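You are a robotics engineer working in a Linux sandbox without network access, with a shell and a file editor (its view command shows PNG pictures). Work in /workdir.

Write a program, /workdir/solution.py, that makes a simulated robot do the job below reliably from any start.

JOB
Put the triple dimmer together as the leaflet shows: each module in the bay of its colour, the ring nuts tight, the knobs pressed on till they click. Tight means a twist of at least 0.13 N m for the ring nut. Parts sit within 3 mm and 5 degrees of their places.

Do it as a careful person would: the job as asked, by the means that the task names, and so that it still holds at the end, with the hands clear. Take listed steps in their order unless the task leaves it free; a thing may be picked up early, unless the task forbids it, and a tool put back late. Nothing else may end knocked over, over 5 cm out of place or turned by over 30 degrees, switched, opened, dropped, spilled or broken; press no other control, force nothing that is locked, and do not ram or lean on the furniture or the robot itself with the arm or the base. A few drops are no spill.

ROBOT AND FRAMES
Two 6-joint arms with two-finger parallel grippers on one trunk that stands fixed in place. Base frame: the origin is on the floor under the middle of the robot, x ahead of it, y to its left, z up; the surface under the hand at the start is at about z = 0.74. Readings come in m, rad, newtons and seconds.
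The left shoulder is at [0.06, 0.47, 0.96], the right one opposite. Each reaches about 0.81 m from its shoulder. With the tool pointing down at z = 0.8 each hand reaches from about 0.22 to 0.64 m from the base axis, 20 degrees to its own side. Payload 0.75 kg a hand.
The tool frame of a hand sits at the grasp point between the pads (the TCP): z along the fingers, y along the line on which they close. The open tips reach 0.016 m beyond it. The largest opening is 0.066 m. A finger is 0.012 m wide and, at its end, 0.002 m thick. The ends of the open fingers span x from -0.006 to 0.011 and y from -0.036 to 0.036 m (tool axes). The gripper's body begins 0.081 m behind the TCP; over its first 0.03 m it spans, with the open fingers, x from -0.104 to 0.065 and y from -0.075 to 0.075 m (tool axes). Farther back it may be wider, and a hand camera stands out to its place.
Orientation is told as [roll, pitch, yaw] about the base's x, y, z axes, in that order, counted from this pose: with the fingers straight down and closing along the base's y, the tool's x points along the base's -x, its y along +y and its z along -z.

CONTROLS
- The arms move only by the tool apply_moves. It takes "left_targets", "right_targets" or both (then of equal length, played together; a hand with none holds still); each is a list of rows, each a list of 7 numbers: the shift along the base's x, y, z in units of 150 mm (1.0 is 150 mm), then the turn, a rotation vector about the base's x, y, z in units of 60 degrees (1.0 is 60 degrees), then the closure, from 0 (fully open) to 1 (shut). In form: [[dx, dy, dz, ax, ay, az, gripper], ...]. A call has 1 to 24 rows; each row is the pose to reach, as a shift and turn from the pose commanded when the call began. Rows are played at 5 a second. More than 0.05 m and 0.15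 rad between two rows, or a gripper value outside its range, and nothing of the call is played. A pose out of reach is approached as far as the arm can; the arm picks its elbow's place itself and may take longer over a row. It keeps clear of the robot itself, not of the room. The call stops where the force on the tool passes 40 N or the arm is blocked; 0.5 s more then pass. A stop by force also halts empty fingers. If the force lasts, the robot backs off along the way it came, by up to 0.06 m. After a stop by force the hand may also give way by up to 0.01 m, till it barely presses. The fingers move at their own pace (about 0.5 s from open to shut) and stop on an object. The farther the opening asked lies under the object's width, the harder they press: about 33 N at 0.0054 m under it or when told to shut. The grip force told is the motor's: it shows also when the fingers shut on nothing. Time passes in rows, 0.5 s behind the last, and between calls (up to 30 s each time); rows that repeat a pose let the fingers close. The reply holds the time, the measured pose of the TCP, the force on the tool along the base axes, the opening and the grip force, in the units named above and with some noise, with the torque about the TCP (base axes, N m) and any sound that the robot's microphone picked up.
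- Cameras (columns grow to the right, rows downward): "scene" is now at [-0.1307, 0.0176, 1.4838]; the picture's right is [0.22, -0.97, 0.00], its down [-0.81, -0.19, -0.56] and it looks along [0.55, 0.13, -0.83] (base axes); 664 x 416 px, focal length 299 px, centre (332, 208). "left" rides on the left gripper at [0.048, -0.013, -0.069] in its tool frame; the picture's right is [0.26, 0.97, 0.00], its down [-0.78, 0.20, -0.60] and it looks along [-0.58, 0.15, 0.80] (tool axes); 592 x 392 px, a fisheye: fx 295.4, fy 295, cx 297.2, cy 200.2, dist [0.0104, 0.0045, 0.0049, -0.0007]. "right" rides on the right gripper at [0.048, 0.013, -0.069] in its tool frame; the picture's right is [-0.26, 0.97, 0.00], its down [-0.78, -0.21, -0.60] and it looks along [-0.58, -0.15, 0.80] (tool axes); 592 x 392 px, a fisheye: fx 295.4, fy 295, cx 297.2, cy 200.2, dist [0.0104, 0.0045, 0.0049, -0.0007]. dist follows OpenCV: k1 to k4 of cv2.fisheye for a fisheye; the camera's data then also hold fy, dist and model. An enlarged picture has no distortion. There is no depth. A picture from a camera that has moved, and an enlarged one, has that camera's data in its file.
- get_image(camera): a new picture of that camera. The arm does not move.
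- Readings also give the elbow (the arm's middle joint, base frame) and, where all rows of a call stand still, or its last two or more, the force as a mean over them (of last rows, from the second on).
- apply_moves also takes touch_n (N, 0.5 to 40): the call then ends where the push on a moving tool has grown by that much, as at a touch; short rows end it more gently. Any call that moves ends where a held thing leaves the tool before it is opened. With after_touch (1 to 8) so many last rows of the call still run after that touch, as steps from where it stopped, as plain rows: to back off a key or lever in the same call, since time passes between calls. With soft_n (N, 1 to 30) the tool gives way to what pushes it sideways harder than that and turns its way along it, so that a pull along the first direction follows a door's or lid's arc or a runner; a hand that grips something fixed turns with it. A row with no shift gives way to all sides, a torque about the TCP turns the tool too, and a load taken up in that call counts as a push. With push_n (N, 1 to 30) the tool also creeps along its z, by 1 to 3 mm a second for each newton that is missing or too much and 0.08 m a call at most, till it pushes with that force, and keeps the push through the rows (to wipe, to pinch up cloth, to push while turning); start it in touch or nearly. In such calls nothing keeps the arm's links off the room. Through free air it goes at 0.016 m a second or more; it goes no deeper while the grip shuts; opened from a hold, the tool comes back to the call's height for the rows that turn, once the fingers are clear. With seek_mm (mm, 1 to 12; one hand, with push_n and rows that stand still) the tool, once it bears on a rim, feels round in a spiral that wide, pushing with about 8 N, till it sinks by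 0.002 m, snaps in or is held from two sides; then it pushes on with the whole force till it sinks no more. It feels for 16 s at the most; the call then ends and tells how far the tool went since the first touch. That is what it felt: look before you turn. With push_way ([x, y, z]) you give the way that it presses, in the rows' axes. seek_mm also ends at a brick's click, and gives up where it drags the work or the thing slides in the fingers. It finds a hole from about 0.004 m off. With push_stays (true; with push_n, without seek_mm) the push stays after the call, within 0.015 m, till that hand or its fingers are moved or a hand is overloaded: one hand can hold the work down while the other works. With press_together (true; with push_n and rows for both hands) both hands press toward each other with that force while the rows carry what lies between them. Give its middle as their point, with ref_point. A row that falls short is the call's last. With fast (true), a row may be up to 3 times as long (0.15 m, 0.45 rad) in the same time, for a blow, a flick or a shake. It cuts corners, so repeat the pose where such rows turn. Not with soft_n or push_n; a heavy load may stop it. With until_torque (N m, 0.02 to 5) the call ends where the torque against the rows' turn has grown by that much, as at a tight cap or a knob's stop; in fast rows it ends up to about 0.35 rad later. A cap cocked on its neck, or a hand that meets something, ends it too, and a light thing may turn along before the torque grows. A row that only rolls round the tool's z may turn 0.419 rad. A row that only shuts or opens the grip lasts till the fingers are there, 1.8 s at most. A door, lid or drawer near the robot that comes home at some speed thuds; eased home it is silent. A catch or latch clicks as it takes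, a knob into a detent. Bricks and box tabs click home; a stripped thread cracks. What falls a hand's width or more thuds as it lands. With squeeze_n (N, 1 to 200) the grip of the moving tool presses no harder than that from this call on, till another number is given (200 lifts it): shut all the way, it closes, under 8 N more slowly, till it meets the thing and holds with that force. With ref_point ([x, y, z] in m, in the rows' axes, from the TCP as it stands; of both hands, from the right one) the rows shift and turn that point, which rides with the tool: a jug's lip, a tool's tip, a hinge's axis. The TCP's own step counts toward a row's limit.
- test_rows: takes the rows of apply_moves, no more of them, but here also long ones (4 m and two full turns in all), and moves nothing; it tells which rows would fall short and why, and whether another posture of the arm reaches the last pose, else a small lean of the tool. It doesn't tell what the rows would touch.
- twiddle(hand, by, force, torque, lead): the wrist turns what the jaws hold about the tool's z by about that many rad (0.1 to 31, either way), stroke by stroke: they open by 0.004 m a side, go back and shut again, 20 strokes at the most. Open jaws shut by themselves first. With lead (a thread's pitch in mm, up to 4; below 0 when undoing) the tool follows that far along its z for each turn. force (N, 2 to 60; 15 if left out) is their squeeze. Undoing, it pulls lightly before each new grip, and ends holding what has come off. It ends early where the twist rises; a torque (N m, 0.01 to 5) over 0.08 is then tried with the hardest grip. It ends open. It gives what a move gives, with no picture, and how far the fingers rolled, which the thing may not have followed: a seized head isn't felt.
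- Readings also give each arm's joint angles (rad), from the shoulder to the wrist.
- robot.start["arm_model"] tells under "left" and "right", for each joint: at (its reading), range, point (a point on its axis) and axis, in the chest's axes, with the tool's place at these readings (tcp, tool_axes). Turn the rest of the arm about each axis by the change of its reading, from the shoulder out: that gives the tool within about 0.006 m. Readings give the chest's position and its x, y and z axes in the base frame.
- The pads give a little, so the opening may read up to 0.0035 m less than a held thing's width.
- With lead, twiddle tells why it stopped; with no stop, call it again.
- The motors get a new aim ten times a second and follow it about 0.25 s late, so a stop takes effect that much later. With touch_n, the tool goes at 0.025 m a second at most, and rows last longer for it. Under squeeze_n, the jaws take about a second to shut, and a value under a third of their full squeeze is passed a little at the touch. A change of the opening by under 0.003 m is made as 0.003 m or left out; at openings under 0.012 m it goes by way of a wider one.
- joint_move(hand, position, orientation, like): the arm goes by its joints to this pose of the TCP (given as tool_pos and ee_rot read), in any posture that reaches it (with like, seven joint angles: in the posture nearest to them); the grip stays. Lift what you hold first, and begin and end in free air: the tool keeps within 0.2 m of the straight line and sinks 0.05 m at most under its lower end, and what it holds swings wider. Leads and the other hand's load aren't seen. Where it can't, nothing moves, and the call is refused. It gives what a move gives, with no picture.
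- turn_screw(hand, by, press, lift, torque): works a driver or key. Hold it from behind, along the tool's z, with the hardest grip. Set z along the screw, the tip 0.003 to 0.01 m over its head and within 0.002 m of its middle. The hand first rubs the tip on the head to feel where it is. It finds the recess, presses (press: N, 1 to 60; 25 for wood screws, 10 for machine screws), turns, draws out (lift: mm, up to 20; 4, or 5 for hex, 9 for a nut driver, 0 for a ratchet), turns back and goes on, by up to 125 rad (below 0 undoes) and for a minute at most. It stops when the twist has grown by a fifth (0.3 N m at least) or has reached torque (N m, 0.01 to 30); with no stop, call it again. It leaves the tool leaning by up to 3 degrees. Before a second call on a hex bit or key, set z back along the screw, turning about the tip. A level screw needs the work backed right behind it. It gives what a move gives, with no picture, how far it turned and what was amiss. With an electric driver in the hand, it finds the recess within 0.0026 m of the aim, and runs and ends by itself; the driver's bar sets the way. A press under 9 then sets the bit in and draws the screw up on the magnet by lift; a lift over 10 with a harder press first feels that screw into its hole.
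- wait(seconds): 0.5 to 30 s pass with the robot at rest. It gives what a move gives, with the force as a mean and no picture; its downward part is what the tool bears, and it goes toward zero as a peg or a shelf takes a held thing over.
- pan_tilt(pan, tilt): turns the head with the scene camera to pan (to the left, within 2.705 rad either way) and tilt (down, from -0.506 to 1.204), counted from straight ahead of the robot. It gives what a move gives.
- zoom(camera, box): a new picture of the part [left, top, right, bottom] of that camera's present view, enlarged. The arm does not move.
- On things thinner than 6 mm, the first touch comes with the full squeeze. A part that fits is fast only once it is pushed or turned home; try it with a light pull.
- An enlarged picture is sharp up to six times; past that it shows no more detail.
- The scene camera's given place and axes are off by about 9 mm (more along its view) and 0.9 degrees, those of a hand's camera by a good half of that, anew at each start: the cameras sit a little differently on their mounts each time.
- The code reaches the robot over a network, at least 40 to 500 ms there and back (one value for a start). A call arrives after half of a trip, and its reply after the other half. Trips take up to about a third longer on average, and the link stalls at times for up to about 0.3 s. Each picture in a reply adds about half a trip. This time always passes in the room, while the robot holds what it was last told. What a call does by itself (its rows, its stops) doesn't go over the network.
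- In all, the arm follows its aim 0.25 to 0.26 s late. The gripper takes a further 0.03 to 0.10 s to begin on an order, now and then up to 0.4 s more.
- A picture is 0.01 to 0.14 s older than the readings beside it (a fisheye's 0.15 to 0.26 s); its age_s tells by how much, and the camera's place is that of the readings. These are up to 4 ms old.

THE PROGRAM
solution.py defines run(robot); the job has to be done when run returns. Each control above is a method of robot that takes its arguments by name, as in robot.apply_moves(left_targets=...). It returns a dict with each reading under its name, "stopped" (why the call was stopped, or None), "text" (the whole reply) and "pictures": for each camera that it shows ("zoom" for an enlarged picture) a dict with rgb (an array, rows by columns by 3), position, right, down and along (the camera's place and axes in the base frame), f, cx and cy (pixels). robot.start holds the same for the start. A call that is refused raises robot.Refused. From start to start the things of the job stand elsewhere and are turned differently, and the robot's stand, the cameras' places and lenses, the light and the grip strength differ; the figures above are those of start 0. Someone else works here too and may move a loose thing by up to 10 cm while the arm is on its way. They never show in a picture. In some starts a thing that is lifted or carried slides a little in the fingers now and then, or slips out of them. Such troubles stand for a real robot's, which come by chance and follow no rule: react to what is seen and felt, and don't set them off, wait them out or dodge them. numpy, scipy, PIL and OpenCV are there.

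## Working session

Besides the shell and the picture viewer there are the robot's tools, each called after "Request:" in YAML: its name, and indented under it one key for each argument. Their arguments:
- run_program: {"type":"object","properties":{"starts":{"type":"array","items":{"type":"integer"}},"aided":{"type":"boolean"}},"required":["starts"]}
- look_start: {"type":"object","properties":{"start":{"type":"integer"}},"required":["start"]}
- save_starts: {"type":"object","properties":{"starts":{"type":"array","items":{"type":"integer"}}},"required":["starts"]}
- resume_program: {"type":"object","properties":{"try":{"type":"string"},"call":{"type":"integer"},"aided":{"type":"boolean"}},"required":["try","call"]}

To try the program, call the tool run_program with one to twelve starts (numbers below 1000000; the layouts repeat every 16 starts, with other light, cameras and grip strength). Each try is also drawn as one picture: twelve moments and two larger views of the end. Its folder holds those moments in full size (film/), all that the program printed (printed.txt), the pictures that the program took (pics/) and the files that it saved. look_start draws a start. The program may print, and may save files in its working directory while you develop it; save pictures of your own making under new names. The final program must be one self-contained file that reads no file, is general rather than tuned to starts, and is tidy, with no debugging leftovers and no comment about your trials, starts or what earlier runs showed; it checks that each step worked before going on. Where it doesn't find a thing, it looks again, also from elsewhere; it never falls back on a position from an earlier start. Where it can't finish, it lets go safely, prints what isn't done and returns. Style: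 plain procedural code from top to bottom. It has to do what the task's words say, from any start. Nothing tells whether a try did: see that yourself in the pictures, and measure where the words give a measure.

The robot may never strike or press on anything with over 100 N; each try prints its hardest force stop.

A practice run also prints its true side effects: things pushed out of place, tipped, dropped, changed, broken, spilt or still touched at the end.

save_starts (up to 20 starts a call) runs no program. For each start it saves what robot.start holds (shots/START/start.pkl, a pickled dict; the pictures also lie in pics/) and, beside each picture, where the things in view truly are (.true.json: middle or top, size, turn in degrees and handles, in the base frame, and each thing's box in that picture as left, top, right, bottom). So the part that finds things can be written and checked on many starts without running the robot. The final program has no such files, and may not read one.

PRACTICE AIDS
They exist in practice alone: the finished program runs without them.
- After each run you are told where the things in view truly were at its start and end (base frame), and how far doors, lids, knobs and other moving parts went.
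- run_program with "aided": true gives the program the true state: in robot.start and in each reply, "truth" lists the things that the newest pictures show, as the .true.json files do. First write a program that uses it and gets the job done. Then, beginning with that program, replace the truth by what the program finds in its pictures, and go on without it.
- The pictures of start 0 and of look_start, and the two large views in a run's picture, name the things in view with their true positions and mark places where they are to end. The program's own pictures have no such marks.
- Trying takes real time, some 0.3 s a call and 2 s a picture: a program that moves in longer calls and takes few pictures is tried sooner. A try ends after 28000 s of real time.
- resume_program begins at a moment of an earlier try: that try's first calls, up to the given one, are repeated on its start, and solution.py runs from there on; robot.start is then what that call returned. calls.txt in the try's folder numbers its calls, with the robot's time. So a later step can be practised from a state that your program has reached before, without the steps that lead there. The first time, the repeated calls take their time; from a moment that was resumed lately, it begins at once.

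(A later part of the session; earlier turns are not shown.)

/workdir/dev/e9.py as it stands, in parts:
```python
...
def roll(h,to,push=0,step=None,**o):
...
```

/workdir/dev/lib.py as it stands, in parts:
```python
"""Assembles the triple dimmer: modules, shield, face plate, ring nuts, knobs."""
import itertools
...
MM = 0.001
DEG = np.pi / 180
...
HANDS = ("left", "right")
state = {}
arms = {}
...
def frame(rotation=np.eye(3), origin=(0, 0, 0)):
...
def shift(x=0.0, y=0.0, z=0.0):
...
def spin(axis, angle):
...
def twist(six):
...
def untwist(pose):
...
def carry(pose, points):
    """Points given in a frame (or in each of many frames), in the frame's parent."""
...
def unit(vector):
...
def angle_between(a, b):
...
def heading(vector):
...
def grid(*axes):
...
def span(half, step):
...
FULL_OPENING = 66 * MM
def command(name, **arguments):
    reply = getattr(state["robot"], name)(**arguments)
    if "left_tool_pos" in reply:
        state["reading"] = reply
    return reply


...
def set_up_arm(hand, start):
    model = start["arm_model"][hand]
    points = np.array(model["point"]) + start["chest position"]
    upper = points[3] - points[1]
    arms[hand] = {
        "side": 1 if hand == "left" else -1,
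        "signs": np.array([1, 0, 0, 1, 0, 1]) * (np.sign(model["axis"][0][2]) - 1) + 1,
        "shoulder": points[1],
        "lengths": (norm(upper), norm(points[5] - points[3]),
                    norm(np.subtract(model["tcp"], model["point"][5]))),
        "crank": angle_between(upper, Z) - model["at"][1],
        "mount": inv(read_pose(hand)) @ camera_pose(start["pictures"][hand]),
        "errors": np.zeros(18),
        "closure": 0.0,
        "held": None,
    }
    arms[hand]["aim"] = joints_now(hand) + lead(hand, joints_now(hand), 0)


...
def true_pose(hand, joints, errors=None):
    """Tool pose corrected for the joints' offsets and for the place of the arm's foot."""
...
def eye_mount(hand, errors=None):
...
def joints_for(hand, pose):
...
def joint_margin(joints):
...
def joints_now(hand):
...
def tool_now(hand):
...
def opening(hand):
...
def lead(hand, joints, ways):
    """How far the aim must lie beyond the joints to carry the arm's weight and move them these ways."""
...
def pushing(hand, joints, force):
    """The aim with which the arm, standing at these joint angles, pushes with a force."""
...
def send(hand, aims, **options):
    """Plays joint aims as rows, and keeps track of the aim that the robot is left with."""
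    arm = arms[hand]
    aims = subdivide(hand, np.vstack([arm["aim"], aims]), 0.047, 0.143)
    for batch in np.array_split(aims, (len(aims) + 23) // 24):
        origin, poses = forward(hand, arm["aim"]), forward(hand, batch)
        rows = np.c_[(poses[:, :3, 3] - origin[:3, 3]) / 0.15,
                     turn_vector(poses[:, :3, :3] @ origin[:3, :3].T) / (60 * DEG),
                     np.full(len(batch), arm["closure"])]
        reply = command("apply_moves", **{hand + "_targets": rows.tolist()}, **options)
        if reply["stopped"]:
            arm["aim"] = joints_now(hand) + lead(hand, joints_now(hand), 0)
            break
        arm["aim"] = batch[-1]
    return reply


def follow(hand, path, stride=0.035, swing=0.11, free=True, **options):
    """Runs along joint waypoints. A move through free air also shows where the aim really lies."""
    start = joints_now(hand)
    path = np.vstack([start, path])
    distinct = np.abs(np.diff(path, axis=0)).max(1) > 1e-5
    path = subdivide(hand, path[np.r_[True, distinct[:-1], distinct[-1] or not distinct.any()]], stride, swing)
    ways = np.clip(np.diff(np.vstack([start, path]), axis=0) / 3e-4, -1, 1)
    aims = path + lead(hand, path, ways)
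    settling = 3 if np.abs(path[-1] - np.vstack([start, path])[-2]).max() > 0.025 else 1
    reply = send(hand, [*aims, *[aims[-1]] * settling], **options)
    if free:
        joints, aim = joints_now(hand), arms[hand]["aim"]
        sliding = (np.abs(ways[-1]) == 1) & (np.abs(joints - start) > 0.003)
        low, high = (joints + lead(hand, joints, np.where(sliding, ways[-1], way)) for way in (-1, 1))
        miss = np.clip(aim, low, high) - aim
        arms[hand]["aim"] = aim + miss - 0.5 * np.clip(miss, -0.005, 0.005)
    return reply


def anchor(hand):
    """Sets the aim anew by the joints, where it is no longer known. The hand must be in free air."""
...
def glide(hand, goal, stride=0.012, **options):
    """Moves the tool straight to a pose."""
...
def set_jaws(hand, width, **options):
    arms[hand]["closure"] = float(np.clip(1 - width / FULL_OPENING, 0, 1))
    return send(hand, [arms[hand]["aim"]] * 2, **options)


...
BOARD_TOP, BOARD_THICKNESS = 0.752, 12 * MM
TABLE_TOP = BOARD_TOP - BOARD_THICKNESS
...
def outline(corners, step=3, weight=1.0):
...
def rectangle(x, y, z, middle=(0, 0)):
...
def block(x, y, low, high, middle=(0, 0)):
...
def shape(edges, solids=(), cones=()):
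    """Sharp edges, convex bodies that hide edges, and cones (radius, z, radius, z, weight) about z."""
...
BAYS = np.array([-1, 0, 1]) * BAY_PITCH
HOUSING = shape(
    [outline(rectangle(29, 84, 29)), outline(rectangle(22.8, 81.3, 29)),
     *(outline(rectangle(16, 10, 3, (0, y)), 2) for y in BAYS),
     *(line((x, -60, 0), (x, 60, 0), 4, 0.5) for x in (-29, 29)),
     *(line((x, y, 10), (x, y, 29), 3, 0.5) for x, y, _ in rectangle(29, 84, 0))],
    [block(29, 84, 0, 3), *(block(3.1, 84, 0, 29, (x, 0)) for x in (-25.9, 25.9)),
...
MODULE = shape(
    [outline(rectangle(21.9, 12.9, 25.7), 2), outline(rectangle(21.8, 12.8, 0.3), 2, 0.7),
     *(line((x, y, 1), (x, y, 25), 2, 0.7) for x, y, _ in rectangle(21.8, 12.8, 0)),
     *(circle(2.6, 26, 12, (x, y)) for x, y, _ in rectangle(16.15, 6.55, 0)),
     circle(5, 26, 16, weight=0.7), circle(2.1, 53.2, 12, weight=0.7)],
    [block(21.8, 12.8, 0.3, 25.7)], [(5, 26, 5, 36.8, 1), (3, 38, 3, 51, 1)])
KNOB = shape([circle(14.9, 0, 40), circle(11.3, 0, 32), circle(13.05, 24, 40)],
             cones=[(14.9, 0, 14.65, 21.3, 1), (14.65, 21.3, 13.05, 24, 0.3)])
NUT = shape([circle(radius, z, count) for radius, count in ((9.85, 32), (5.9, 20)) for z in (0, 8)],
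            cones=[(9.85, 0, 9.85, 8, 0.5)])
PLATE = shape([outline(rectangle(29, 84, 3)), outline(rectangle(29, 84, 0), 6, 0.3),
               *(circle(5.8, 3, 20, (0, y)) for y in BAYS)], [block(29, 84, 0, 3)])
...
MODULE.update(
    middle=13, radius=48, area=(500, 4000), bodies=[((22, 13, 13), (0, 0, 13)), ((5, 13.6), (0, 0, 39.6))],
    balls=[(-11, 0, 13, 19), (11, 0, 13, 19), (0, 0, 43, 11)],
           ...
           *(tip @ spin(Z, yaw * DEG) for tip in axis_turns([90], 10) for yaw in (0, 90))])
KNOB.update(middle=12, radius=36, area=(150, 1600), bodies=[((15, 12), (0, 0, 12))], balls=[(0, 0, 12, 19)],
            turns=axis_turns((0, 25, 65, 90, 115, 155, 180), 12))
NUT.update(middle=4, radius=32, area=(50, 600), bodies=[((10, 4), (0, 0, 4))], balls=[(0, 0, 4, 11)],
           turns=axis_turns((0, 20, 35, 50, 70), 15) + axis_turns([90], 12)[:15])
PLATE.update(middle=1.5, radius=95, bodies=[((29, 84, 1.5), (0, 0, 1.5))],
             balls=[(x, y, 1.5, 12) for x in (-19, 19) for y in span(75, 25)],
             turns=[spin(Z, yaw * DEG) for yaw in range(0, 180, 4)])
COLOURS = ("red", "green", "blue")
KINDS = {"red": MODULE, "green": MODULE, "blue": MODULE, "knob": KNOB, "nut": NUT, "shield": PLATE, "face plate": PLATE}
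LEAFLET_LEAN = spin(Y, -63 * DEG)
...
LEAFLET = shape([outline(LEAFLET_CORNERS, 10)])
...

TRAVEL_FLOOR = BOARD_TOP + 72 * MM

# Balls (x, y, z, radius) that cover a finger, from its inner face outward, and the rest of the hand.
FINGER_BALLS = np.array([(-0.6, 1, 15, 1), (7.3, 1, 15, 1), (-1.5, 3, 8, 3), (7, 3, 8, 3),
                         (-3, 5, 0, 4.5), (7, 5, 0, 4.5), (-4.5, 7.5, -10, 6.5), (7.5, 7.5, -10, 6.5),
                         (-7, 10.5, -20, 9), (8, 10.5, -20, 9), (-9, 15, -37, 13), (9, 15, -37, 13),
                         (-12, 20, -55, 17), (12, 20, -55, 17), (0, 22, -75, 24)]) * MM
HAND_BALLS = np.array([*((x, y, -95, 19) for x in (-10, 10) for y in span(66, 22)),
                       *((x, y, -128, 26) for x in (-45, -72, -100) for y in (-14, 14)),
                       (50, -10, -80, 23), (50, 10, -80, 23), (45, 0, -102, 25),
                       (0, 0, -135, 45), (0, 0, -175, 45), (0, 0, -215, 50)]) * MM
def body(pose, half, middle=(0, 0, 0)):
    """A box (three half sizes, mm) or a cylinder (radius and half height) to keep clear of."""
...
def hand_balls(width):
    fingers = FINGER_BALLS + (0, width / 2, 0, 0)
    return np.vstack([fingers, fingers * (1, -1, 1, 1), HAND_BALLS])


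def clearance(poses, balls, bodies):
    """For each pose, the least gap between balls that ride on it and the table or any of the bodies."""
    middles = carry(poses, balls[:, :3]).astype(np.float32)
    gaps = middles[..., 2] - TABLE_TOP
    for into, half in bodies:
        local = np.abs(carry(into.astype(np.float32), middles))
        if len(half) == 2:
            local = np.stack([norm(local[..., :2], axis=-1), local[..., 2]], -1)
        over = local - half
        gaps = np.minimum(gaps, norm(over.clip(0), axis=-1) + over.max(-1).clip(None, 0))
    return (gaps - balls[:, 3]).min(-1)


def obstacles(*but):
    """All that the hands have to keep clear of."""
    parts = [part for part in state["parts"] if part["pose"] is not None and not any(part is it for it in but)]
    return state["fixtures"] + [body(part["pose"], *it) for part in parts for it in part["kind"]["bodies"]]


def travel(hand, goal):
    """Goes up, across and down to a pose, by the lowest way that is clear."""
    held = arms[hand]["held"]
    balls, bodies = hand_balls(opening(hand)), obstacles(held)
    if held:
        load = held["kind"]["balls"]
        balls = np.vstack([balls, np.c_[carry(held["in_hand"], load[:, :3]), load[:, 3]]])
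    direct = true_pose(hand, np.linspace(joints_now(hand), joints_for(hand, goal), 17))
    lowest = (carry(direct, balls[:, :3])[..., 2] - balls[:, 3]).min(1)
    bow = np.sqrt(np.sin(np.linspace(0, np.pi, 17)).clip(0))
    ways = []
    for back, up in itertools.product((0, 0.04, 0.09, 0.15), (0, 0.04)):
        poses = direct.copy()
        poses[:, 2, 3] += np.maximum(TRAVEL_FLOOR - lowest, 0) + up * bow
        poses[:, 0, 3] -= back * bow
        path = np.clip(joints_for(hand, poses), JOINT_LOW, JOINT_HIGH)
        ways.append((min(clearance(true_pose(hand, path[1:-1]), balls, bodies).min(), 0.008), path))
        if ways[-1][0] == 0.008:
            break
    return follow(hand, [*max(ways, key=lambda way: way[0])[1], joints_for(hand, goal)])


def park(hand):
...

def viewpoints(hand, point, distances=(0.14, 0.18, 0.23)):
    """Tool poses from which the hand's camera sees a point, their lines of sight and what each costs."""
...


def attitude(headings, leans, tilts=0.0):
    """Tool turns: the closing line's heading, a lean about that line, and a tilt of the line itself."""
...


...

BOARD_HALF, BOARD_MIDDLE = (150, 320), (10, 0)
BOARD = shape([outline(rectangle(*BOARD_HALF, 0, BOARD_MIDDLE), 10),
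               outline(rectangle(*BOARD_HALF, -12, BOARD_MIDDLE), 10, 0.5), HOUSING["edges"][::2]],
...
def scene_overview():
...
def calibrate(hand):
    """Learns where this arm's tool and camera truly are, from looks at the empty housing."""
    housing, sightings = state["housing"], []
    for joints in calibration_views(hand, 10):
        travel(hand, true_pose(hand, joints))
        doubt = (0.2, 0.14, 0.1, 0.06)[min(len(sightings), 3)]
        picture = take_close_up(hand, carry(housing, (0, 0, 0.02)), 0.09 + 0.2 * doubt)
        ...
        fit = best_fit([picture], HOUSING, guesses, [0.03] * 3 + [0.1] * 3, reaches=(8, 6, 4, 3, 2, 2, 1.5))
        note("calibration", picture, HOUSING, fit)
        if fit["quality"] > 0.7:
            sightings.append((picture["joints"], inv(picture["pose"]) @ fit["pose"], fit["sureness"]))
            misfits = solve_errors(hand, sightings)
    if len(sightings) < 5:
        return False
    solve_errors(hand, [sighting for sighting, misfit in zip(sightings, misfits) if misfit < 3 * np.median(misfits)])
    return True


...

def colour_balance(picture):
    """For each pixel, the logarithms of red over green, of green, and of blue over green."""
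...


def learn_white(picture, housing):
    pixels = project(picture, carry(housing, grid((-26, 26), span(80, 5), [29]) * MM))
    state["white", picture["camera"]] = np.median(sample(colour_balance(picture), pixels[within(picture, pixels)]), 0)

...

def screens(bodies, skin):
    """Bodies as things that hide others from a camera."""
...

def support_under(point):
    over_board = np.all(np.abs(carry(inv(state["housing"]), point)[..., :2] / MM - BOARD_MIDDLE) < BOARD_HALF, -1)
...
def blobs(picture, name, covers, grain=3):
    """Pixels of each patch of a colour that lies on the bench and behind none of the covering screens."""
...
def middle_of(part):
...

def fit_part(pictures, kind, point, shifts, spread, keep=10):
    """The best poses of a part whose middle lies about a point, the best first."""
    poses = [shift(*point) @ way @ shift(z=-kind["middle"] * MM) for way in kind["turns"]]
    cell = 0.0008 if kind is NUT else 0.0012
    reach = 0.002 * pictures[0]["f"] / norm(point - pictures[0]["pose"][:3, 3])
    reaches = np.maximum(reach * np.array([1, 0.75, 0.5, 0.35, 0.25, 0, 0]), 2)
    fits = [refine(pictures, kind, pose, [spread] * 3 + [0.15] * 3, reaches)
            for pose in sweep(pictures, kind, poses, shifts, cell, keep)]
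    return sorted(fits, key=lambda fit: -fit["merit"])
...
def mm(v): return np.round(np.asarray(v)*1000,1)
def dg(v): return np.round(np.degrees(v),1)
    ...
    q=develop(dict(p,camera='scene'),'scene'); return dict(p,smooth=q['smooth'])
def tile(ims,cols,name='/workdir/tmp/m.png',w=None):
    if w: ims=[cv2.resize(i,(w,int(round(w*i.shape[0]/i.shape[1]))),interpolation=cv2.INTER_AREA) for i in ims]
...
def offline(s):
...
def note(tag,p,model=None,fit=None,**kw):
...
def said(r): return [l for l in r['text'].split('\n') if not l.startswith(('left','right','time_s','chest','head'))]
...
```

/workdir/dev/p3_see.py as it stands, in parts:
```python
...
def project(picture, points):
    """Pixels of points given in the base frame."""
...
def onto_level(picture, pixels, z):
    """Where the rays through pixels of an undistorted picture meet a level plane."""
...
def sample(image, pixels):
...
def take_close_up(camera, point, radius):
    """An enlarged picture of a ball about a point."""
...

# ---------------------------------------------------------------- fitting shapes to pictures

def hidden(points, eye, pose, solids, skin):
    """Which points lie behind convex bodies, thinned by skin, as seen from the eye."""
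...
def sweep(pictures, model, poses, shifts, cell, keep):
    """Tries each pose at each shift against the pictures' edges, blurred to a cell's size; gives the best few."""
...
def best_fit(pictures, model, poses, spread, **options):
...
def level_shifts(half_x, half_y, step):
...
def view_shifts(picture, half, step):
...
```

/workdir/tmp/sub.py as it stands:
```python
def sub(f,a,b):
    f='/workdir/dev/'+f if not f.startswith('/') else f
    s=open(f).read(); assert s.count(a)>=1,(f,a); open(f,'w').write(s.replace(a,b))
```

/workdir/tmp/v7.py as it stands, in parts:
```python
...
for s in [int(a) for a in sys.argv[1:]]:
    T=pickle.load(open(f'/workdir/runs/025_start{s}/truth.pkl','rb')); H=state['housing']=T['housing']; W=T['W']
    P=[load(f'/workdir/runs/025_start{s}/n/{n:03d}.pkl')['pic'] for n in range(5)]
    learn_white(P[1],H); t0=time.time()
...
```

```bash
cd /workdir; python3 - <<'EOF'
import sys; sys.path.insert(0,'tmp')
from sub import sub
# ---- arm helpers
sub('p1_arm.py','''    arms[hand]["closure"] = float(np.clip(1 - width / FULL_OPENING, 0, 1))
    return send(hand, [arms[hand]["aim"]] * 2, **options)
''','''    """Opens or shuts the jaws while the arm pushes no way."""
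    arms[hand]["closure"] = float(np.clip(1 - width / FULL_OPENING, 0, 1))
    return send(hand, [pushing(hand, joints_now(hand), 0 * Z)] * 3, **options)


def rise(hand, height):
    """Lifts the tool straight up out of a touch."""
    glide(hand, shift(z=height) @ tool_now(hand), free=False)
    if arms[hand]["unsure"]:
        anchor(hand)


def come_down(hand, goal, heights, **options):
    """Lowers the tool onto a pose by way of some heights (mm), till it is held up; gives its miss."""
    for height in heights:
        target = shift(z=height * MM) @ goal
        reply = glide(hand, target, stride=0.006, **options)
        log("    down", height, mm(tool_now(hand)[:3, 3] - target[:3, 3]), reply["stopped"] or "") #DBG
        if reply["stopped"] or tool_now(hand)[2, 3] - target[2, 3] > 4.5 * MM:
            break
    return tool_now(hand)[:3, 3] - goal[:3, 3] - heights[-1] * MM * Z

''')
sub('p1_arm.py','''            arm["aim"] = joints_now(hand) + lead(hand, joints_now(hand), 0)
            break''','''            arm.update(aim=joints_now(hand) + lead(hand, joints_now(hand), 0), unsure=True)
            break''')
sub('p1_arm.py','''    arms[hand]["aim"] = aim
''','''    arms[hand].update(aim=aim, unsure=False)
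''')
sub('p1_arm.py','''        "held": None,
''','''        "held": None,
        "unsure": False,
''')
sub('p1_arm.py','''        state["reading"] = reply
''','''        state["reading"] = reply
        state["sounds"] += [text for text in reply["text"].splitlines() if text.startswith("heard")]
''')
# ---- room
s=open('dev/p4_room.py').read()
a=s.index('def obstacles'); b=s.index('def travel')
s=s[:a]+'''def bodies_of(part):
    slack = 0 if "seat" in part else 2
    return [body(part["pose"], np.add(half, slack), middle) for half, middle in part["kind"]["bodies"]]


def obstacles(but=None):
    """All that the hands have to keep clear of: the board first, then the housing, then the rest."""
    if "housing" not in state:
        return []
    housing, foot = state["housing"], twist(sum(arms[hand]["errors"][6:12] for hand in HANDS) / 2)
    return [body(housing, (*BOARD_HALF, 6), (*BOARD_MIDDLE, -6)), body(housing, (29, 84, 14.5), (0, 0, 14.5)),
            *(body(housing, (38, 10, 4.5), (0, y, 4.5)) for y in (-88, 88)),
            body(foot, (245, 700, 50), (-60, 0, 786)),
            *(body(foot @ shift(*arms[hand]["shoulder"]), (95, 90), (0, 0, -40)) for hand in HANDS),
            *state["clutter"], *(it for part in state["parts"] if part is not but for it in bodies_of(part))]


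def screens(bodies, skin):
    """Bodies as things that hide others from a camera."""
    return [(inv(into), [block(*half[[0, -2]] / MM, -half[-1] / MM, half[-1] / MM)], skin) for into, half in bodies]


'''+s[b:]
s=s.replace('''    held = arms[hand]["held"]
    balls, bodies = hand_balls(opening(hand)), obstacles(held)
    if held:
        load = held["kind"]["balls"]
        balls = np.vstack([balls, np.c_[carry(held["in_hand"], load[:, :3]), load[:, 3]]])
''','''    held = arms[hand]["held"]
    balls, bodies = hand_balls(opening(hand)), obstacles(held)
    if held:
        load = np.multiply(held["kind"]["balls"], MM)
        balls = np.vstack([balls, np.c_[carry(held["in_hand"], load[:, :3]), load[:, 3]]])
''')
a=s.index('def viewpoints'); b=s.index('def attitude')
s=s[:a]+'''def go_to(hand, goal):
    """Travels to a pose with the other arm out of the way; tells whether the tool got there."""
    park(HANDS[hand == "left"])
    for _ in range(2):
        reply = travel(hand, goal)
        miss = untwist(inv(goal) @ tool_now(hand))
        if reply["stopped"] or norm(miss[:3]) > 0.012 or norm(miss[3:]) > 0.08:
            log("  go_to missed", hand, mm(miss[:3]), dg(miss[3:]), said(reply)) #DBG
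            rise(hand, 0.02)
            continue
        return True
    return False


def viewpoints(hand, point, distances, but=None):
    """Tool poses from which the hand's camera sees a point, their lines of sight and what each costs."""
    options = grid(span(np.pi, 15 * DEG)[1:], span(45 * DEG, 15 * DEG), distances)
    tools = attitude(options[:, 0], options[:, 1])
    eyes = tools @ eye_mount(hand)
    sight = eyes[:, :3, :3] @ unit(np.array([0, -0.25, 1]))
    places = point - options[:, 2:] * sight
    tools[:, :3, 3] = places - eyes[:, :3, 3]
    joints = joints_for(hand, tools)
    good = (joint_margin(joints) > 0.03) & (sight[:, 2] < -0.55) & (tools[:, 2, 3] > point[2] + 0.045)
    good[good] = clearance(tools[good], hand_balls(FULL_OPENING), obstacles()) > 0.02
    cost = 2 * sight[:, 2] + 10 * options[:, 2] + 0.25 * np.abs(joints - joints_now(hand)).max(1)
    for screen in screens(obstacles(but), -4 * MM):
        cost += 2 * hidden(places, point, *screen)
    return tools[good], sight[good], cost[good]


'''+s[b:]
s=s.replace('''    fingers = FINGER_BALLS + (0, width / 2, 0, 0)
    return np.vstack([fingers, fingers * (1, -1, 1, 1), HAND_BALLS])
''','''    """Balls that cover the hand, with the more to spare the farther they are from the fingertips."""
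    fingers = FINGER_BALLS + (0, width / 2, 0, 0)
    balls = np.vstack([fingers, fingers * (1, -1, 1, 1), HAND_BALLS])
    balls[:, 3] += 0.03 * (15 * MM - balls[:, 2])
    return balls
''')
s=s.replace('TRAVEL_FLOOR = BOARD_TOP + 72 * MM\n','TRAVEL_FLOOR = BOARD_TOP + 72 * MM\nBOARD_HALF, BOARD_MIDDLE = (150, 320), (10, 0)\n')
open('dev/p4_room.py','w').write(s)
sub('p5_setup.py','BOARD_HALF, BOARD_MIDDLE = (150, 320), (10, 0)\n','')
sub('p5_setup.py','''        travel(hand, true_pose(hand, joints))
''','''        go_to(hand, true_pose(hand, joints))
''')
sub('p5_setup.py','''HOUSING, fit)
        if fit["quality"] > 0.7:
''','''HOUSING, fit) #DBG
        if fit["quality"] > 0.7:
            whites.append(white_of(picture, fit["pose"]))
''')
sub('p5_setup.py','housing, sightings = state["housing"], []','housing, sightings, whites = state["housing"], [], []')
sub('p5_setup.py','''        return False
    solve_errors''','''        return False
    state["white", hand] = np.median(whites, 0)
    log("calibrated", hand, len(sightings), np.round(misfits, 1)) #DBG
    solve_errors''')
s=open('dev/p6_find.py').read()
a=s.index('def screens'); b=s.index('def support_under'); s=s[:a]+s[b:]
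a=s.index('def colour_balance'); b=s.index('def support_under'); colours=s[a:b]; s=s[:a]+s[b:]
colours=colours.replace('''def learn_white(picture, housing):
''','''def white_of(picture, housing):
''').replace('''    state["white", picture["camera"]] = np.median(''','''    return np.median(''')
t=open('dev/p3_see.py').read()
t=t.replace('# ---------------------------------------------------------------- fitting shapes',colours+'# ---------------------------------------------------------------- fitting shapes')
open('dev/p3_see.py','w').write(t)
s=s.replace('''def fit_part(pictures, kind, point, shifts, spread, keep=10):
    """The best poses of a part whose middle lies about a point, the best first."""
    poses = [shift(*point) @ way @ shift(z=-kind["middle"] * MM) for way in kind["turns"]]
    cell = 0.0008 if kind is NUT else 0.0012
''','''def in_room(picture, but=None):
    """The picture, with what stands about in the room as screens."""
    return dict(picture, screens=picture["screens"] + screens(obstacles(but), 2.5 * MM))


def fit_part(pictures, kind, point, turns, shifts, spread, keep):
    """The likeliest poses of a part whose middle lies about a point, the best first."""
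    poses = [shift(*point) @ way @ shift(z=-kind["middle"] * MM) for way in turns]
''').replace("shifts, cell, keep)]","shifts, kind[\"cell\"] * MM, keep)]")
s+='''def add_part(name, pose, picture):
    state["parts"].append({"name": name, "kind": KINDS[name], "pose": pose, "seen_from": picture["pose"][:3, :3]})


def missing(name):
    """How many parts of this name are not yet found."""
    return (3 if name in ("knob", "nut") else 1) - sum(part["name"] == name for part in state["parts"])


def spot_parts(pictures):
    """Adds the modules, knobs and nuts that these pictures show to the known parts."""
    for name in filter(missing, (*COLOURS, "knob", "nut")):
        kind, covers, leads, found = KINDS[name], screens(obstacles()[1:], -2 * MM), [], []
        for picture in pictures:
            for point in spots(picture, name, covers)[:8]:
                pixel = project(picture, point)
                leads.append((min(*pixel, *(picture["rgb"].shape[1::-1] - pixel)), point, picture))
        for inset, point, picture in sorted(leads, key=lambda item: -item[0]):
            if inset > 10 and all(norm(point - other[1]) > 18 * MM for other in found):
                shifts = view_shifts(picture, 0.007, 0.0012)
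                fit = fit_part([in_room(picture)], kind, point, kind["turns"], shifts, 0.002, 6)[0]
                if fit["quality"] > (0.58 if picture["camera"] == "scene" else 0.45):
                    found.append((fit["quality"], point, fit["pose"], picture))
        for _, _, pose, picture in sorted(found, key=lambda item: -item[0])[:missing(name)]:
            add_part(name, pose, picture)


def spot_plates(overview):
    """Adds the shield and the face plate to the known parts, looking for them first square to the housing."""
    origin = state["housing"] @ shift(0.04, 0.05, 0.008)
    places = carry(origin, level_shifts(0.24, 0.48, 0.004))
    for turns in (PLATE["turns"][:1], PLATE["turns"][:1], PLATE["turns"][:1], *[PLATE["turns"][::2]] * 3):
        if not missing("shield") + missing("face plate"):
            break
        places = places[clearance(frame(origin=places), np.array([[0, 0, 0.02, 0]]), obstacles()[1:]) > 0.025]
        guess = sweep([overview], PLATE, [origin @ way for way in turns], places - origin[:3, 3], 0.004, 1)[0]
        places = places[norm(places - guess[:3, 3], axis=1) > 0.02]
        close = take_close_up("scene", guess[:3, 3], 0.1)
        turns = [frame(guess[:3, :3]) @ spin(Z, yaw) for yaw in span(6 * DEG, 1.5 * DEG)]
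        fit = fit_part([in_room(close)], PLATE, guess[:3, 3], turns, view_shifts(close, 0.012, 0.0015), 0.003, 3)[0]
        face = project(close, carry(fit["pose"], grid((-18, 18), span(70, 10), [3]) * MM))
        _, light, blue = np.median(sample(colour_balance(close), face), 0) - state["white", "scene"]
        name = "face plate" if light - 2 * blue > -0.3 else "shield"
        note(name + " %.2f" % (light - 2 * blue), close, PLATE, fit) #DBG
        if fit["quality"] > 0.6 and missing(name):
            add_part(name, fit["pose"], close)


def spot_clutter(overview):
    """Marks the leaflet and any heap of cloth as things to keep clear of."""
    housing = state["housing"]
    poses = [housing @ shift(0.26, 0, -BOARD_THICKNESS) @ spin(Z, yaw) for yaw in span(24 * DEG, 3 * DEG)]
    guesses = sweep([overview], LEAFLET, poses, level_shifts(0.11, 0.3, 0.006), 0.006, 3)
    fit = best_fit([overview], LEAFLET, guesses, [0.02, 0.02, 1e-4, 1e-4, 0.03, 0.1])
    note("leaflet", overview, LEAFLET, fit) #DBG
    state["clutter"] = [body(fit["pose"] @ LEAFLET_LEAN, (150, 212, 5), (148.5, 0, 0))] * (fit["quality"] > 0.5)
    for pixels in blobs(overview, "cloth", screens(obstacles(), -0.01), grain=13):
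        ground = carry(inv(housing), onto_level(overview, pixels, TABLE_TOP + 0.02))[:, :2] / MM
        low, high = ground.min(0), ground.max(0)
        state["clutter"].append(body(housing, (*(high - low) / 2, 40), (*(high + low) / 2, 28)))
        log("heap", low, high) #DBG


def assembly():
    """The housing as it looks with the plates that are on it."""
    top = 29 + sum(3 for part in state["parts"] if part["kind"] is PLATE and "seat" in part)
    if top == 29:
        return HOUSING
    return shape([HOUSING["edges"], outline(rectangle(29, 84, top))], [block(29, 84, 0, top)])


def measure_housing(picture, search):
    """Where the housing is in this picture; where it has plainly moved, all that is on it moves along."""
    housing, model = state["housing"], assembly()
    fitted = [it for part in state["parts"] if "seat" in part and part["kind"] is not PLATE for it in bodies_of(part)]
    view = dict(picture, screens=picture["screens"] + screens(fitted, -MM))
    poses = [housing @ spin(Z, yaw) for yaw in span(4 * search, 0.02)]
    guesses = sweep([view], model, poses, level_shifts(search, search, 0.001), 0.001, 2)
    fit = best_fit([view], model, [housing, *guesses], [0.002, 0.002, 0.0004, 0.002, 0.002, 0.02])
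    note("housing", view, model, fit, housing) #DBG
    if fit["quality"] < 0.5:
        return None
    if norm(carry(fit["pose"], rectangle(0, 0.05, 0)) - carry(housing, rectangle(0, 0.05, 0)), axis=1).max() > 2 * MM:
        state["housing"] = shift(*fit["pose"][:2, 3], BOARD_TOP) @ spin(Z, heading(fit["pose"][:3, 0]))
        for part in state["parts"]:
            part["pose"] = state["housing"] @ (part["seat"] if "seat" in part else inv(housing) @ part["pose"])
    return fit["pose"]


def survey():
    """Finds all loose parts anew with the head's camera."""
    for hand in HANDS:
        park(hand)
    state["parts"] = [part for part in state["parts"] if "seat" in part]
    overview = scene_overview()
    measure_housing(take_close_up("scene", state["housing"][:3, 3], 0.11), 0.03)
    spot_plates(overview)
    middles = carry(state["housing"], grid((-0.1, 0.11), (-0.19, 0.21), [0]))
    tiles = [take_close_up("scene", middle, 0.15) for middle in middles]
    spot_parts(tiles)
    log_parts(tiles) #DBG


def search(name):
    """Looks over the bench with the hands' cameras, into what the head's camera doesn't see."""
    wanted = missing(name)
    for place in sorted(grid((-0.15, 0.03, 0.17), span(0.36, 0.18), [0]), key=lambda it: norm(it - 0.08 * X)):
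        point = carry(state["housing"], place)
        hand = "left" if place[1] >= 0 else "right"
        tools, sights, costs = viewpoints(hand, point + 0.04 * Z, (0.15, 0.19))
        if len(tools) and go_to(hand, tools[(costs + 4 * sights[:, 2]).argmin()]):
            picture = take_close_up(hand, point, 0.15)
            spot_parts([picture])
            log_parts([picture]) #DBG
        if missing(name) < wanted:
            break


def straighten(kind, pose):
    """A pose set level where it nearly is, and of a round part turned so that its y axis lies level."""
    middle, axis = carry(pose, kind["middle"] * MM * Z), pose[:3, 2]
    if axis[2] < 0 and kind in (NUT, PLATE):
        pose, axis = pose @ spin(X, np.pi), -axis
    rotation = spin(Z, heading(axis)) @ spin(Y, angle_between(axis, Z)) if kind["round"] else frame(pose[:3, :3])
    if angle_between(axis, Z) < (11 if kind["round"] else 3) * DEG:
        rotation = spin(Z, 0.0 if kind["round"] else heading(pose[:3, 0]))
        resting = support_under(middle) + kind["middle"] * MM
        middle[2] = resting if abs(middle[2] - resting) < 2.5 * MM else middle[2]
    return shift(*middle) @ rotation @ shift(z=-kind["middle"] * MM)


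def inspect(part):
    """Looks at a part from two or three sides with a hand's camera, to learn just how it lies."""
    kind, point = part["kind"], middle_of(part)
    views = {hand: viewpoints(hand, point, (0.2, 0.25) if kind is PLATE else (0.14, 0.18, 0.23), part) for hand in HANDS}
    hand = max(HANDS, key=lambda it: len(views[it][0]))
    tools, sights, costs = views[hand]
    step = 1.4 * kind["cell"] * MM
    shifts = grid(span(0.004, step), span(0.004, step), span(0.012, step)) @ part["seen_from"].T
    turns, pictures, fits = [frame(part["pose"][:3, :3]), *kind["turns"]], [], []
    for _ in range(min(len(tools), 4)):
        best = costs.argmin()
        costs = costs + 3 * np.exp(-(angle_between(sights, sights[best]) / 0.5) ** 2)
        if go_to(hand, tools[best]):
            pictures.append(in_room(take_close_up(hand, point, kind["radius"] * MM), part))
        if len(pictures) > 1:
            fits = fit_part(pictures, kind, point, turns, shifts, 0.004, 10)
            apart = [angle_between(fit["pose"][:3, 2], fits[0]["pose"][:3, 2]) for fit in fits]
            rivals = [fit["merit"] for fit, angle in zip(fits, apart) if 0.3 < angle < (2.8 if kind is NUT else 4)]
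            log_fits(part, pictures, fits, rivals) #DBG
            if len(pictures) > 2 or fits[0]["merit"] > max(rivals, default=-np.inf) + 12 or fits[0]["quality"] < 0.25:
                break
    if not fits or fits[0]["quality"] < 0.4:
        return False
    part["pose"] = straighten(kind, fits[0]["pose"])
    return True


def look_again(hand, part, pose, search, spread):
    """The part's pose as the hand's camera now sees it near where it is thought to be, or None."""
    kind = part["kind"]
    picture = take_close_up(hand, carry(pose, kind["middle"] * MM * Z), (kind["radius"] - 4) * MM)
    view = in_room(picture, part)
    middle = pose @ shift(z=kind["middle"] * MM)
    ways = [np.eye(4)] + [spin(axis, way * angle) for axis, angle in zip(np.eye(3), spread[3:]) if angle > 0.05
                          for way in (-2, -1, 1, 2)]
    poses = [middle @ way @ inv(middle) @ pose for way in ways]
    guesses = sweep([view], kind, poses, view_shifts(view, search, 0.0005), 0.0005, 3)
    fit = best_fit([view], kind, [pose, *guesses], spread, prior=pose, reaches=(8, 6, 4, 3, 2, 2))
    note("again " + part["name"], view, kind, fit, pose) #DBG
    return fit["pose"] if fit["quality"] > 0.35 else None


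'''
s=s.replace("kind in (NUT, PLATE)","(kind is NUT or kind is PLATE)")
open('dev/p6_find.py','w').write(s)
sub('p2_shapes.py','''    middle=13, radius=48,''','''    round=False, cell=1.2, middle=13, radius=48,''')
sub('p2_shapes.py','''KNOB.update(middle''','''KNOB.update(round=True, cell=1.2, middle''')
sub('p2_shapes.py','''NUT.update(middle''','''NUT.update(round=True, cell=0.8, middle''')
sub('p2_shapes.py','''PLATE.update(middle''','''PLATE.update(round=False, cell=1.6, middle''')
sub('p2_shapes.py','range(0, 180, 4)','range(0, 180, 3)')
EOF
cat > dev/p7_plan.py <<'EOF'
# ---------------------------------------------------------------- planning how to hold and move a part

ALL_ROUND = span(np.pi, 15 * DEG)[1:]


def holding(headings, leans, height, depth, offset):
    """Tool poses in a part's frame that pinch its axis at a height, this deep in the pads and this far to
    their lower corner (mm)."""
    across = 3 - offset * np.clip(leans / (35 * DEG), -1, 1)
    pad = np.stack(np.broadcast_arrays(across, 0, depth), -1)
    return shift(z=height * MM) @ attitude(headings, leans) @ frame(origin=-pad * MM)


def holds_for(*grips):
    """All ways to hold a part, from grips: headings, least and most lean (degrees), pinch, width (mm)."""
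    holds = []
    for headings, least, most, pinch, width in grips:
        leans = [lean * DEG for lean in range(-175, 181, 5) if least <= abs(lean) <= most]
        holds += [{"tool": holding(towards, lean, *pinch), "heading": towards, "lean": lean, "width": width * MM}
                  for towards, lean in grid(headings, leans)]
    return holds


MODULE["holds"] = holds_for((ALL_ROUND, 0, 40, (34.5, 11, 0), 10), ((-90 * DEG, 90 * DEG), 0, 180, (13, 11, 0), 44),
                            ((0, np.pi), 0, 180, (13, 11, 0), 26))
KNOB["holds"] = holds_for((ALL_ROUND, 0, 180, (12.5, 11, 0), 30))
NUT["holds"] = holds_for((ALL_ROUND, 0, 55, (2, 16, 5), 19.7), (ALL_ROUND, 60, 90, (4, 13, 0), 19.7))
PLATE["holds"] = holds_for(((-90 * DEG, 90 * DEG), 0, 50, (1.5, 13, 2), 58))


def gape(width):
    """How wide the jaws stand round a thing of this width before they shut."""
    return np.minimum(width + 15 * MM, FULL_OPENING)


def work_costs(hand, tools, widths, bodies, costs=0.0):
    """What it costs to come straight down onto each tool pose with open jaws; infinite where the arm can't."""
    joints = joints_for(hand, tools)
    margin = np.minimum(joint_margin(joints), joint_margin(joints_for(hand, shift(z=0.05) @ tools)))
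    lean, slant = angle_between(tools[:, :3, 2], -Z), tools[:, 2, 1]
    costs = costs + lean**2 + 10 * slant**2 + 0.04 / margin.clip(1e-3) + 0.02 * np.abs(joints[:, 5])
    for failed in state["failures"]:
        costs += 1.5 * (norm((inv(failed) @ tools - np.eye(4)) * (1, 1, 1, 15), axis=(1, 2)) < 0.6)
    costs[(margin < 0.04) | (lean > 56 * DEG) | (np.abs(slant) > 0.36)] = np.inf
    costs[np.argsort(costs)[1200:]] = np.inf
    for width in np.unique(widths):
        chosen = np.isfinite(costs) & (widths == width)
        balls = hand_balls(gape(width))
        above = np.vstack([balls, *(balls[4:] - (0, 0, 0, 0) for _ in ())])
        free = clearance(tools[chosen], balls, bodies[:1]) > 0.3 * MM
        room = np.min([clearance(shift(z=up) @ tools[chosen], balls, bodies[1:], -1) for up in (0, 0.025)], 0)
        costs[chosen] += np.where(free & (room > 0.5 * MM), 0.002 / (room.clip(0) + 0.002), np.inf)
    return costs


def moves_to(part, picks, places_for, count):
    """Moves, the cheapest first, that take a part in one of its best holds to a place that goes with that hold."""
    holds, moves = part["kind"]["holds"], []
    for hand, costs in picks.items():
        options = ((index, places_for(holds[index])) for index in np.argsort(costs)[:np.isfinite(costs).sum()])
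        options = list(itertools.islice(((index, places) for index, places in options if len(places)), count))
        if options:
            indices = np.concatenate([[index] * len(places) for index, places in options])
            places = np.concatenate([places for _, places in options])
            tools = np.concatenate([places @ holds[index]["tool"] for index, places in options])
            widths = np.array([holds[index]["width"] for index in indices])
            extra = costs[indices] + 0.5 * norm(places[:, :3, 3] - part["pose"][:3, 3], axis=1)
            totals = work_costs(hand, tools, widths, obstacles(part), extra)
            moves += [{"cost": totals[k], "hand": hand, "hold": holds[indices[k]], "place": places[k]}
                      for k in np.flatnonzero(np.isfinite(totals))]
    return sorted(moves, key=lambda move: move["cost"])


def free_spots(part):
    """Places on the board, in the head camera's plain view, where a part can be put down for a while."""
    places = grid(span(0.11, 0.044) + 0.01, np.arange(-0.08, 0.3, 0.046), [0])
    places = carry(state["housing"], places[(places[:, 0] < 0) | (places[:, 1] > 0.12)])
    room = clearance(frame(origin=places), np.array([[0, 0, 0.008, 0]]), obstacles(part)[1:], -1)
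    return places[room > min(0.045, np.sort(room)[-6])]


def resting_places(kind, hold, tips, spots):
    """Poses on the spots in which a part in this hold can be let go, upright (tip 0) or lying."""
    half = kind["bodies"][0][0]
    places = [np.zeros((0, 4, 4))]
    for tip in tips:
        if abs((hold["lean"] + tip + np.pi) % (2 * np.pi) - np.pi) < 56 * DEG and (not tip or hold["width"] > 15 * MM):
            height = half[-1] if not tip else half[0] if kind["round"] else half[int(hold["width"] > 30 * MM)]
            ways = spin(Z, ALL_ROUND) @ spin(Y, tip) @ spin(Z, -hold["heading"]) @ shift(z=-kind["middle"] * MM)
            places.append((frame(origin=spots + height * MM * Z)[:, None] @ ways).reshape(-1, 4, 4))
    return np.concatenate(places)


def plan(part, pose, goals, stops=2):
    """The first move on a way from a pose to one of the goals, with so many stops for a new hold at most."""
    kind = part["kind"]
    tools, widths = (np.array([hold[key] for hold in kind["holds"]]) for key in ("tool", "width"))
    picks = {hand: work_costs(hand, pose @ tools, widths, obstacles(part)) for hand in HANDS}
    steepest = (51 if kind is PLATE else 36) * DEG
    for move in moves_to(part, picks, lambda hold: goals if abs(hold["lean"]) < steepest else [], 400):
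        return dict(move, final=True)
    for later, tips in enumerate([[0.0], [-90 * DEG, 90 * DEG]][:stops * (kind is not PLATE)]):
        spots, tried = free_spots(part), []
        for move in moves_to(part, picks, lambda hold: resting_places(kind, hold, tips, spots), 12):
            mark = np.r_[20 * carry(move["place"], kind["middle"] * MM * Z), move["place"][:3, 2]]
            if len(tried) < 30 and all(norm(mark - other) > 0.8 for other in tried):
                tried.append(mark)
                if plan(part, move["place"], goals, later):
                    return dict(move, final=False)
    return None


def plan_strokes(seat, hands, leans, height):
    """The hand, and the tool's poses along a clockwise arc about a nut, that serve best for turning it."""
    angles, best = -np.arange(72) * 5 * DEG, (-np.inf, None, None)
    bodies = obstacles(next((part for part in state["parts"] if part.get("turning")), None))
    for hand, lean in itertools.product(hands, leans):
        tools = seat @ holding(angles, np.full(72, lean), height, 16, 5)
        costs = work_costs(hand, tools, np.full(72, 19.7 * MM), bodies)
        joints = joints_for(hand, tools)
        linked = np.abs(np.roll(joints, -1, 0) - joints).max(1) < 0.3
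        for first in np.flatnonzero(np.isfinite(costs)):
            arc = (first + np.arange(36)) % 72
            arc = arc[np.cumprod(np.isfinite(costs[arc]) & np.r_[True, linked[arc[:-1]]]) > 0]
            worth = np.log(len(arc)) - costs[arc].mean() - 0.5 * abs(lean)
            if len(arc) > 8 and worth > best[0]:
                best = worth, hand, tools[arc]
    return best[1:]


EOF
python3 - <<'EOF'
import sys; sys.path.insert(0,'/workdir/tmp')
from sub import sub
sub('p7_plan.py','''        above = np.vstack([balls, *(balls[4:] - (0, 0, 0, 0) for _ in ())])
''','')
sub('p4_room.py','def clearance(poses, balls, bodies):','def clearance(poses, balls, bodies, floor=TABLE_TOP):')
sub('p4_room.py','gaps = middles[..., 2] - TABLE_TOP','gaps = middles[..., 2] - floor')
sub('p4_room.py','least gap between balls that ride on it and the table or any of the bodies','least gap between balls that ride on it and a floor or any of the bodies')
EOF
cat > tmp/pl1.py <<'EOF'
import sys; sys.path.insert(0,'/workdir/dev')
from lib import *
import glob
def log(*a): pass
def log_parts(*a): pass
import lib; lib.log=log; lib.note=lambda *a,**k:None
for s in [int(a) for a in sys.argv[1:]]:
    offline(0); state.update(parts=[],clutter=[],failures=[],sounds=[])
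    T=pickle.load(open(f'/workdir/runs/025_start{s}/truth.pkl','rb')); H=state['housing']=T['housing']; W=T['W']
    for h in HANDS: arms[h]['errors'][6:12]=untwist(W)
    P=[load(f'/workdir/runs/025_start{s}/n/{n:03d}.pkl')['pic'] for n in range(5)]
    state['white','scene']=white_of(P[1],H); t0=time.time()
    spot_clutter(P[0])
    for t in T['truth']:
        if 'plate' in t['name'] or 'shield' in t['name']: add_part('shield' if 'shield' in t['name'] else 'face plate',W@shift(*t['centre'])@shift(z=-.001),P[0])
    spot_parts(P[1:]); print('---',s,s%16,len(state['parts']),'clutter',[(mm(carry(inv(H),inv(b[0])[:3,3])),mm(b[1])) for b in state['clutter'][1:]],'%.1f'%(time.time()-t0))
    seats={'blue':[(50,3)],'red':[(0,3)],'green':[(-50,3)],'shield':[(0,29)],'face plate':[(0,32)],'nut':[(y,40) for y in BAYS],'knob':[(y,37) for y in BAYS]}
    for name,ss in seats.items():
        for part,(y,z) in zip([p for p in state['parts'] if p['name']==name],ss):
            k=part['kind']; part['pose']=straighten(k,part['pose']); seat=shift(0,y*MM,z*MM)
            goals=H@seat@spin(Z,ALL_ROUND if k['round'] else np.array([0,np.pi])); out=''; t0=time.time(); tilt=dg(angle_between(part['pose'][:3,2],Z))
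            for i in range(4):
                m=plan(part,part['pose'],goals)
                if not m: out+=' NONE'; break
                g=m['hold']; out+=' | %s w%d g%d pick%d place%d c%.1f'%(m['hand'][0],g['width']/MM,round(g['lean']/DEG),round(dg(angle_between((part['pose']@g['tool'])[:3,2],-Z))),round(dg(angle_between((m['place']@g['tool'])[:3,2],-Z))),m['cost'])
                if m['final']: break
                part['pose']=straighten(k,m['place']); out+=' @%s'%mm(carry(inv(H),middle_of(part)))[:2].round()
            part['pose']=H@seat; part['seat']=seat
            if name=='nut':
                part['turning']=True; h,arc=plan_strokes(H@shift(0,y*MM,.035),HANDS,span(35*DEG,5*DEG),3.8); part['turning']=False
                out+=' || '+('%s %d lean %d'%(h[0],len(arc)*5-5,round(dg(angle_between(arc[0][:3,2],-Z)))) if h else 'NO STROKES')
            if tilt>5 or 'NO' in out or '@' in out or name=='nut' or m['cost']>1.5: print(' ',name,tilt,out,'%.1fs'%(time.time()-t0))
EOF
dev/lib.sh; python3 tmp/pl1.py 32 33 34 35 36 37 > tmp/o1.txt & python3 tmp/pl1.py 38 40 41 42 43 44 > tmp/o2.txt; wait; cat tmp/o1.txt tmp/o2.txt
```

```text
Traceback (most recent call last):
  File "/workdir/tmp/pl1.py", line 13, in <module>
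    spot_clutter(P[0])
    ~~~~~~~~~~~~^^^^^^
  File "/workdir/dev/lib.py", line 999, in spot_clutter
    state["clutter"] = [body(fit["pose"] @ LEAFLET_LEAN, (150, 212, 5), (148.5, 0, 0))] * (fit["quality"] > 0.5)
                       ~~~~~~~~~~~~~~~~~~~~~~~~~~~~~~~~~~~~~~~~~~~~~~~~~~~~~~~~~~~~~~~~~^~~~~~~~~~~~~~~~~~~~~~~~
TypeError: can't multiply sequence by non-int of type 'numpy.bool'
Traceback (most recent call last):
  File "/workdir/tmp/pl1.py", line 13, in <module>
    spot_clutter(P[0])
    ~~~~~~~~~~~~^^^^^^
  File "/workdir/dev/lib.py", line 999, in spot_clutter
    state["clutter"] = [body(fit["pose"] @ LEAFLET_LEAN, (150, 212, 5), (148.5, 0, 0))] * (fit["quality"] > 0.5)
                       ~~~~~~~~~~~~~~~~~~~~~~~~~~~~~~~~~~~~~~~~~~~~~~~~~~~~~~~~~~~~~~~~~^~~~~~~~~~~~~~~~~~~~~~~~
TypeError: can't multiply sequence by non-int of type 'numpy.bool'
```

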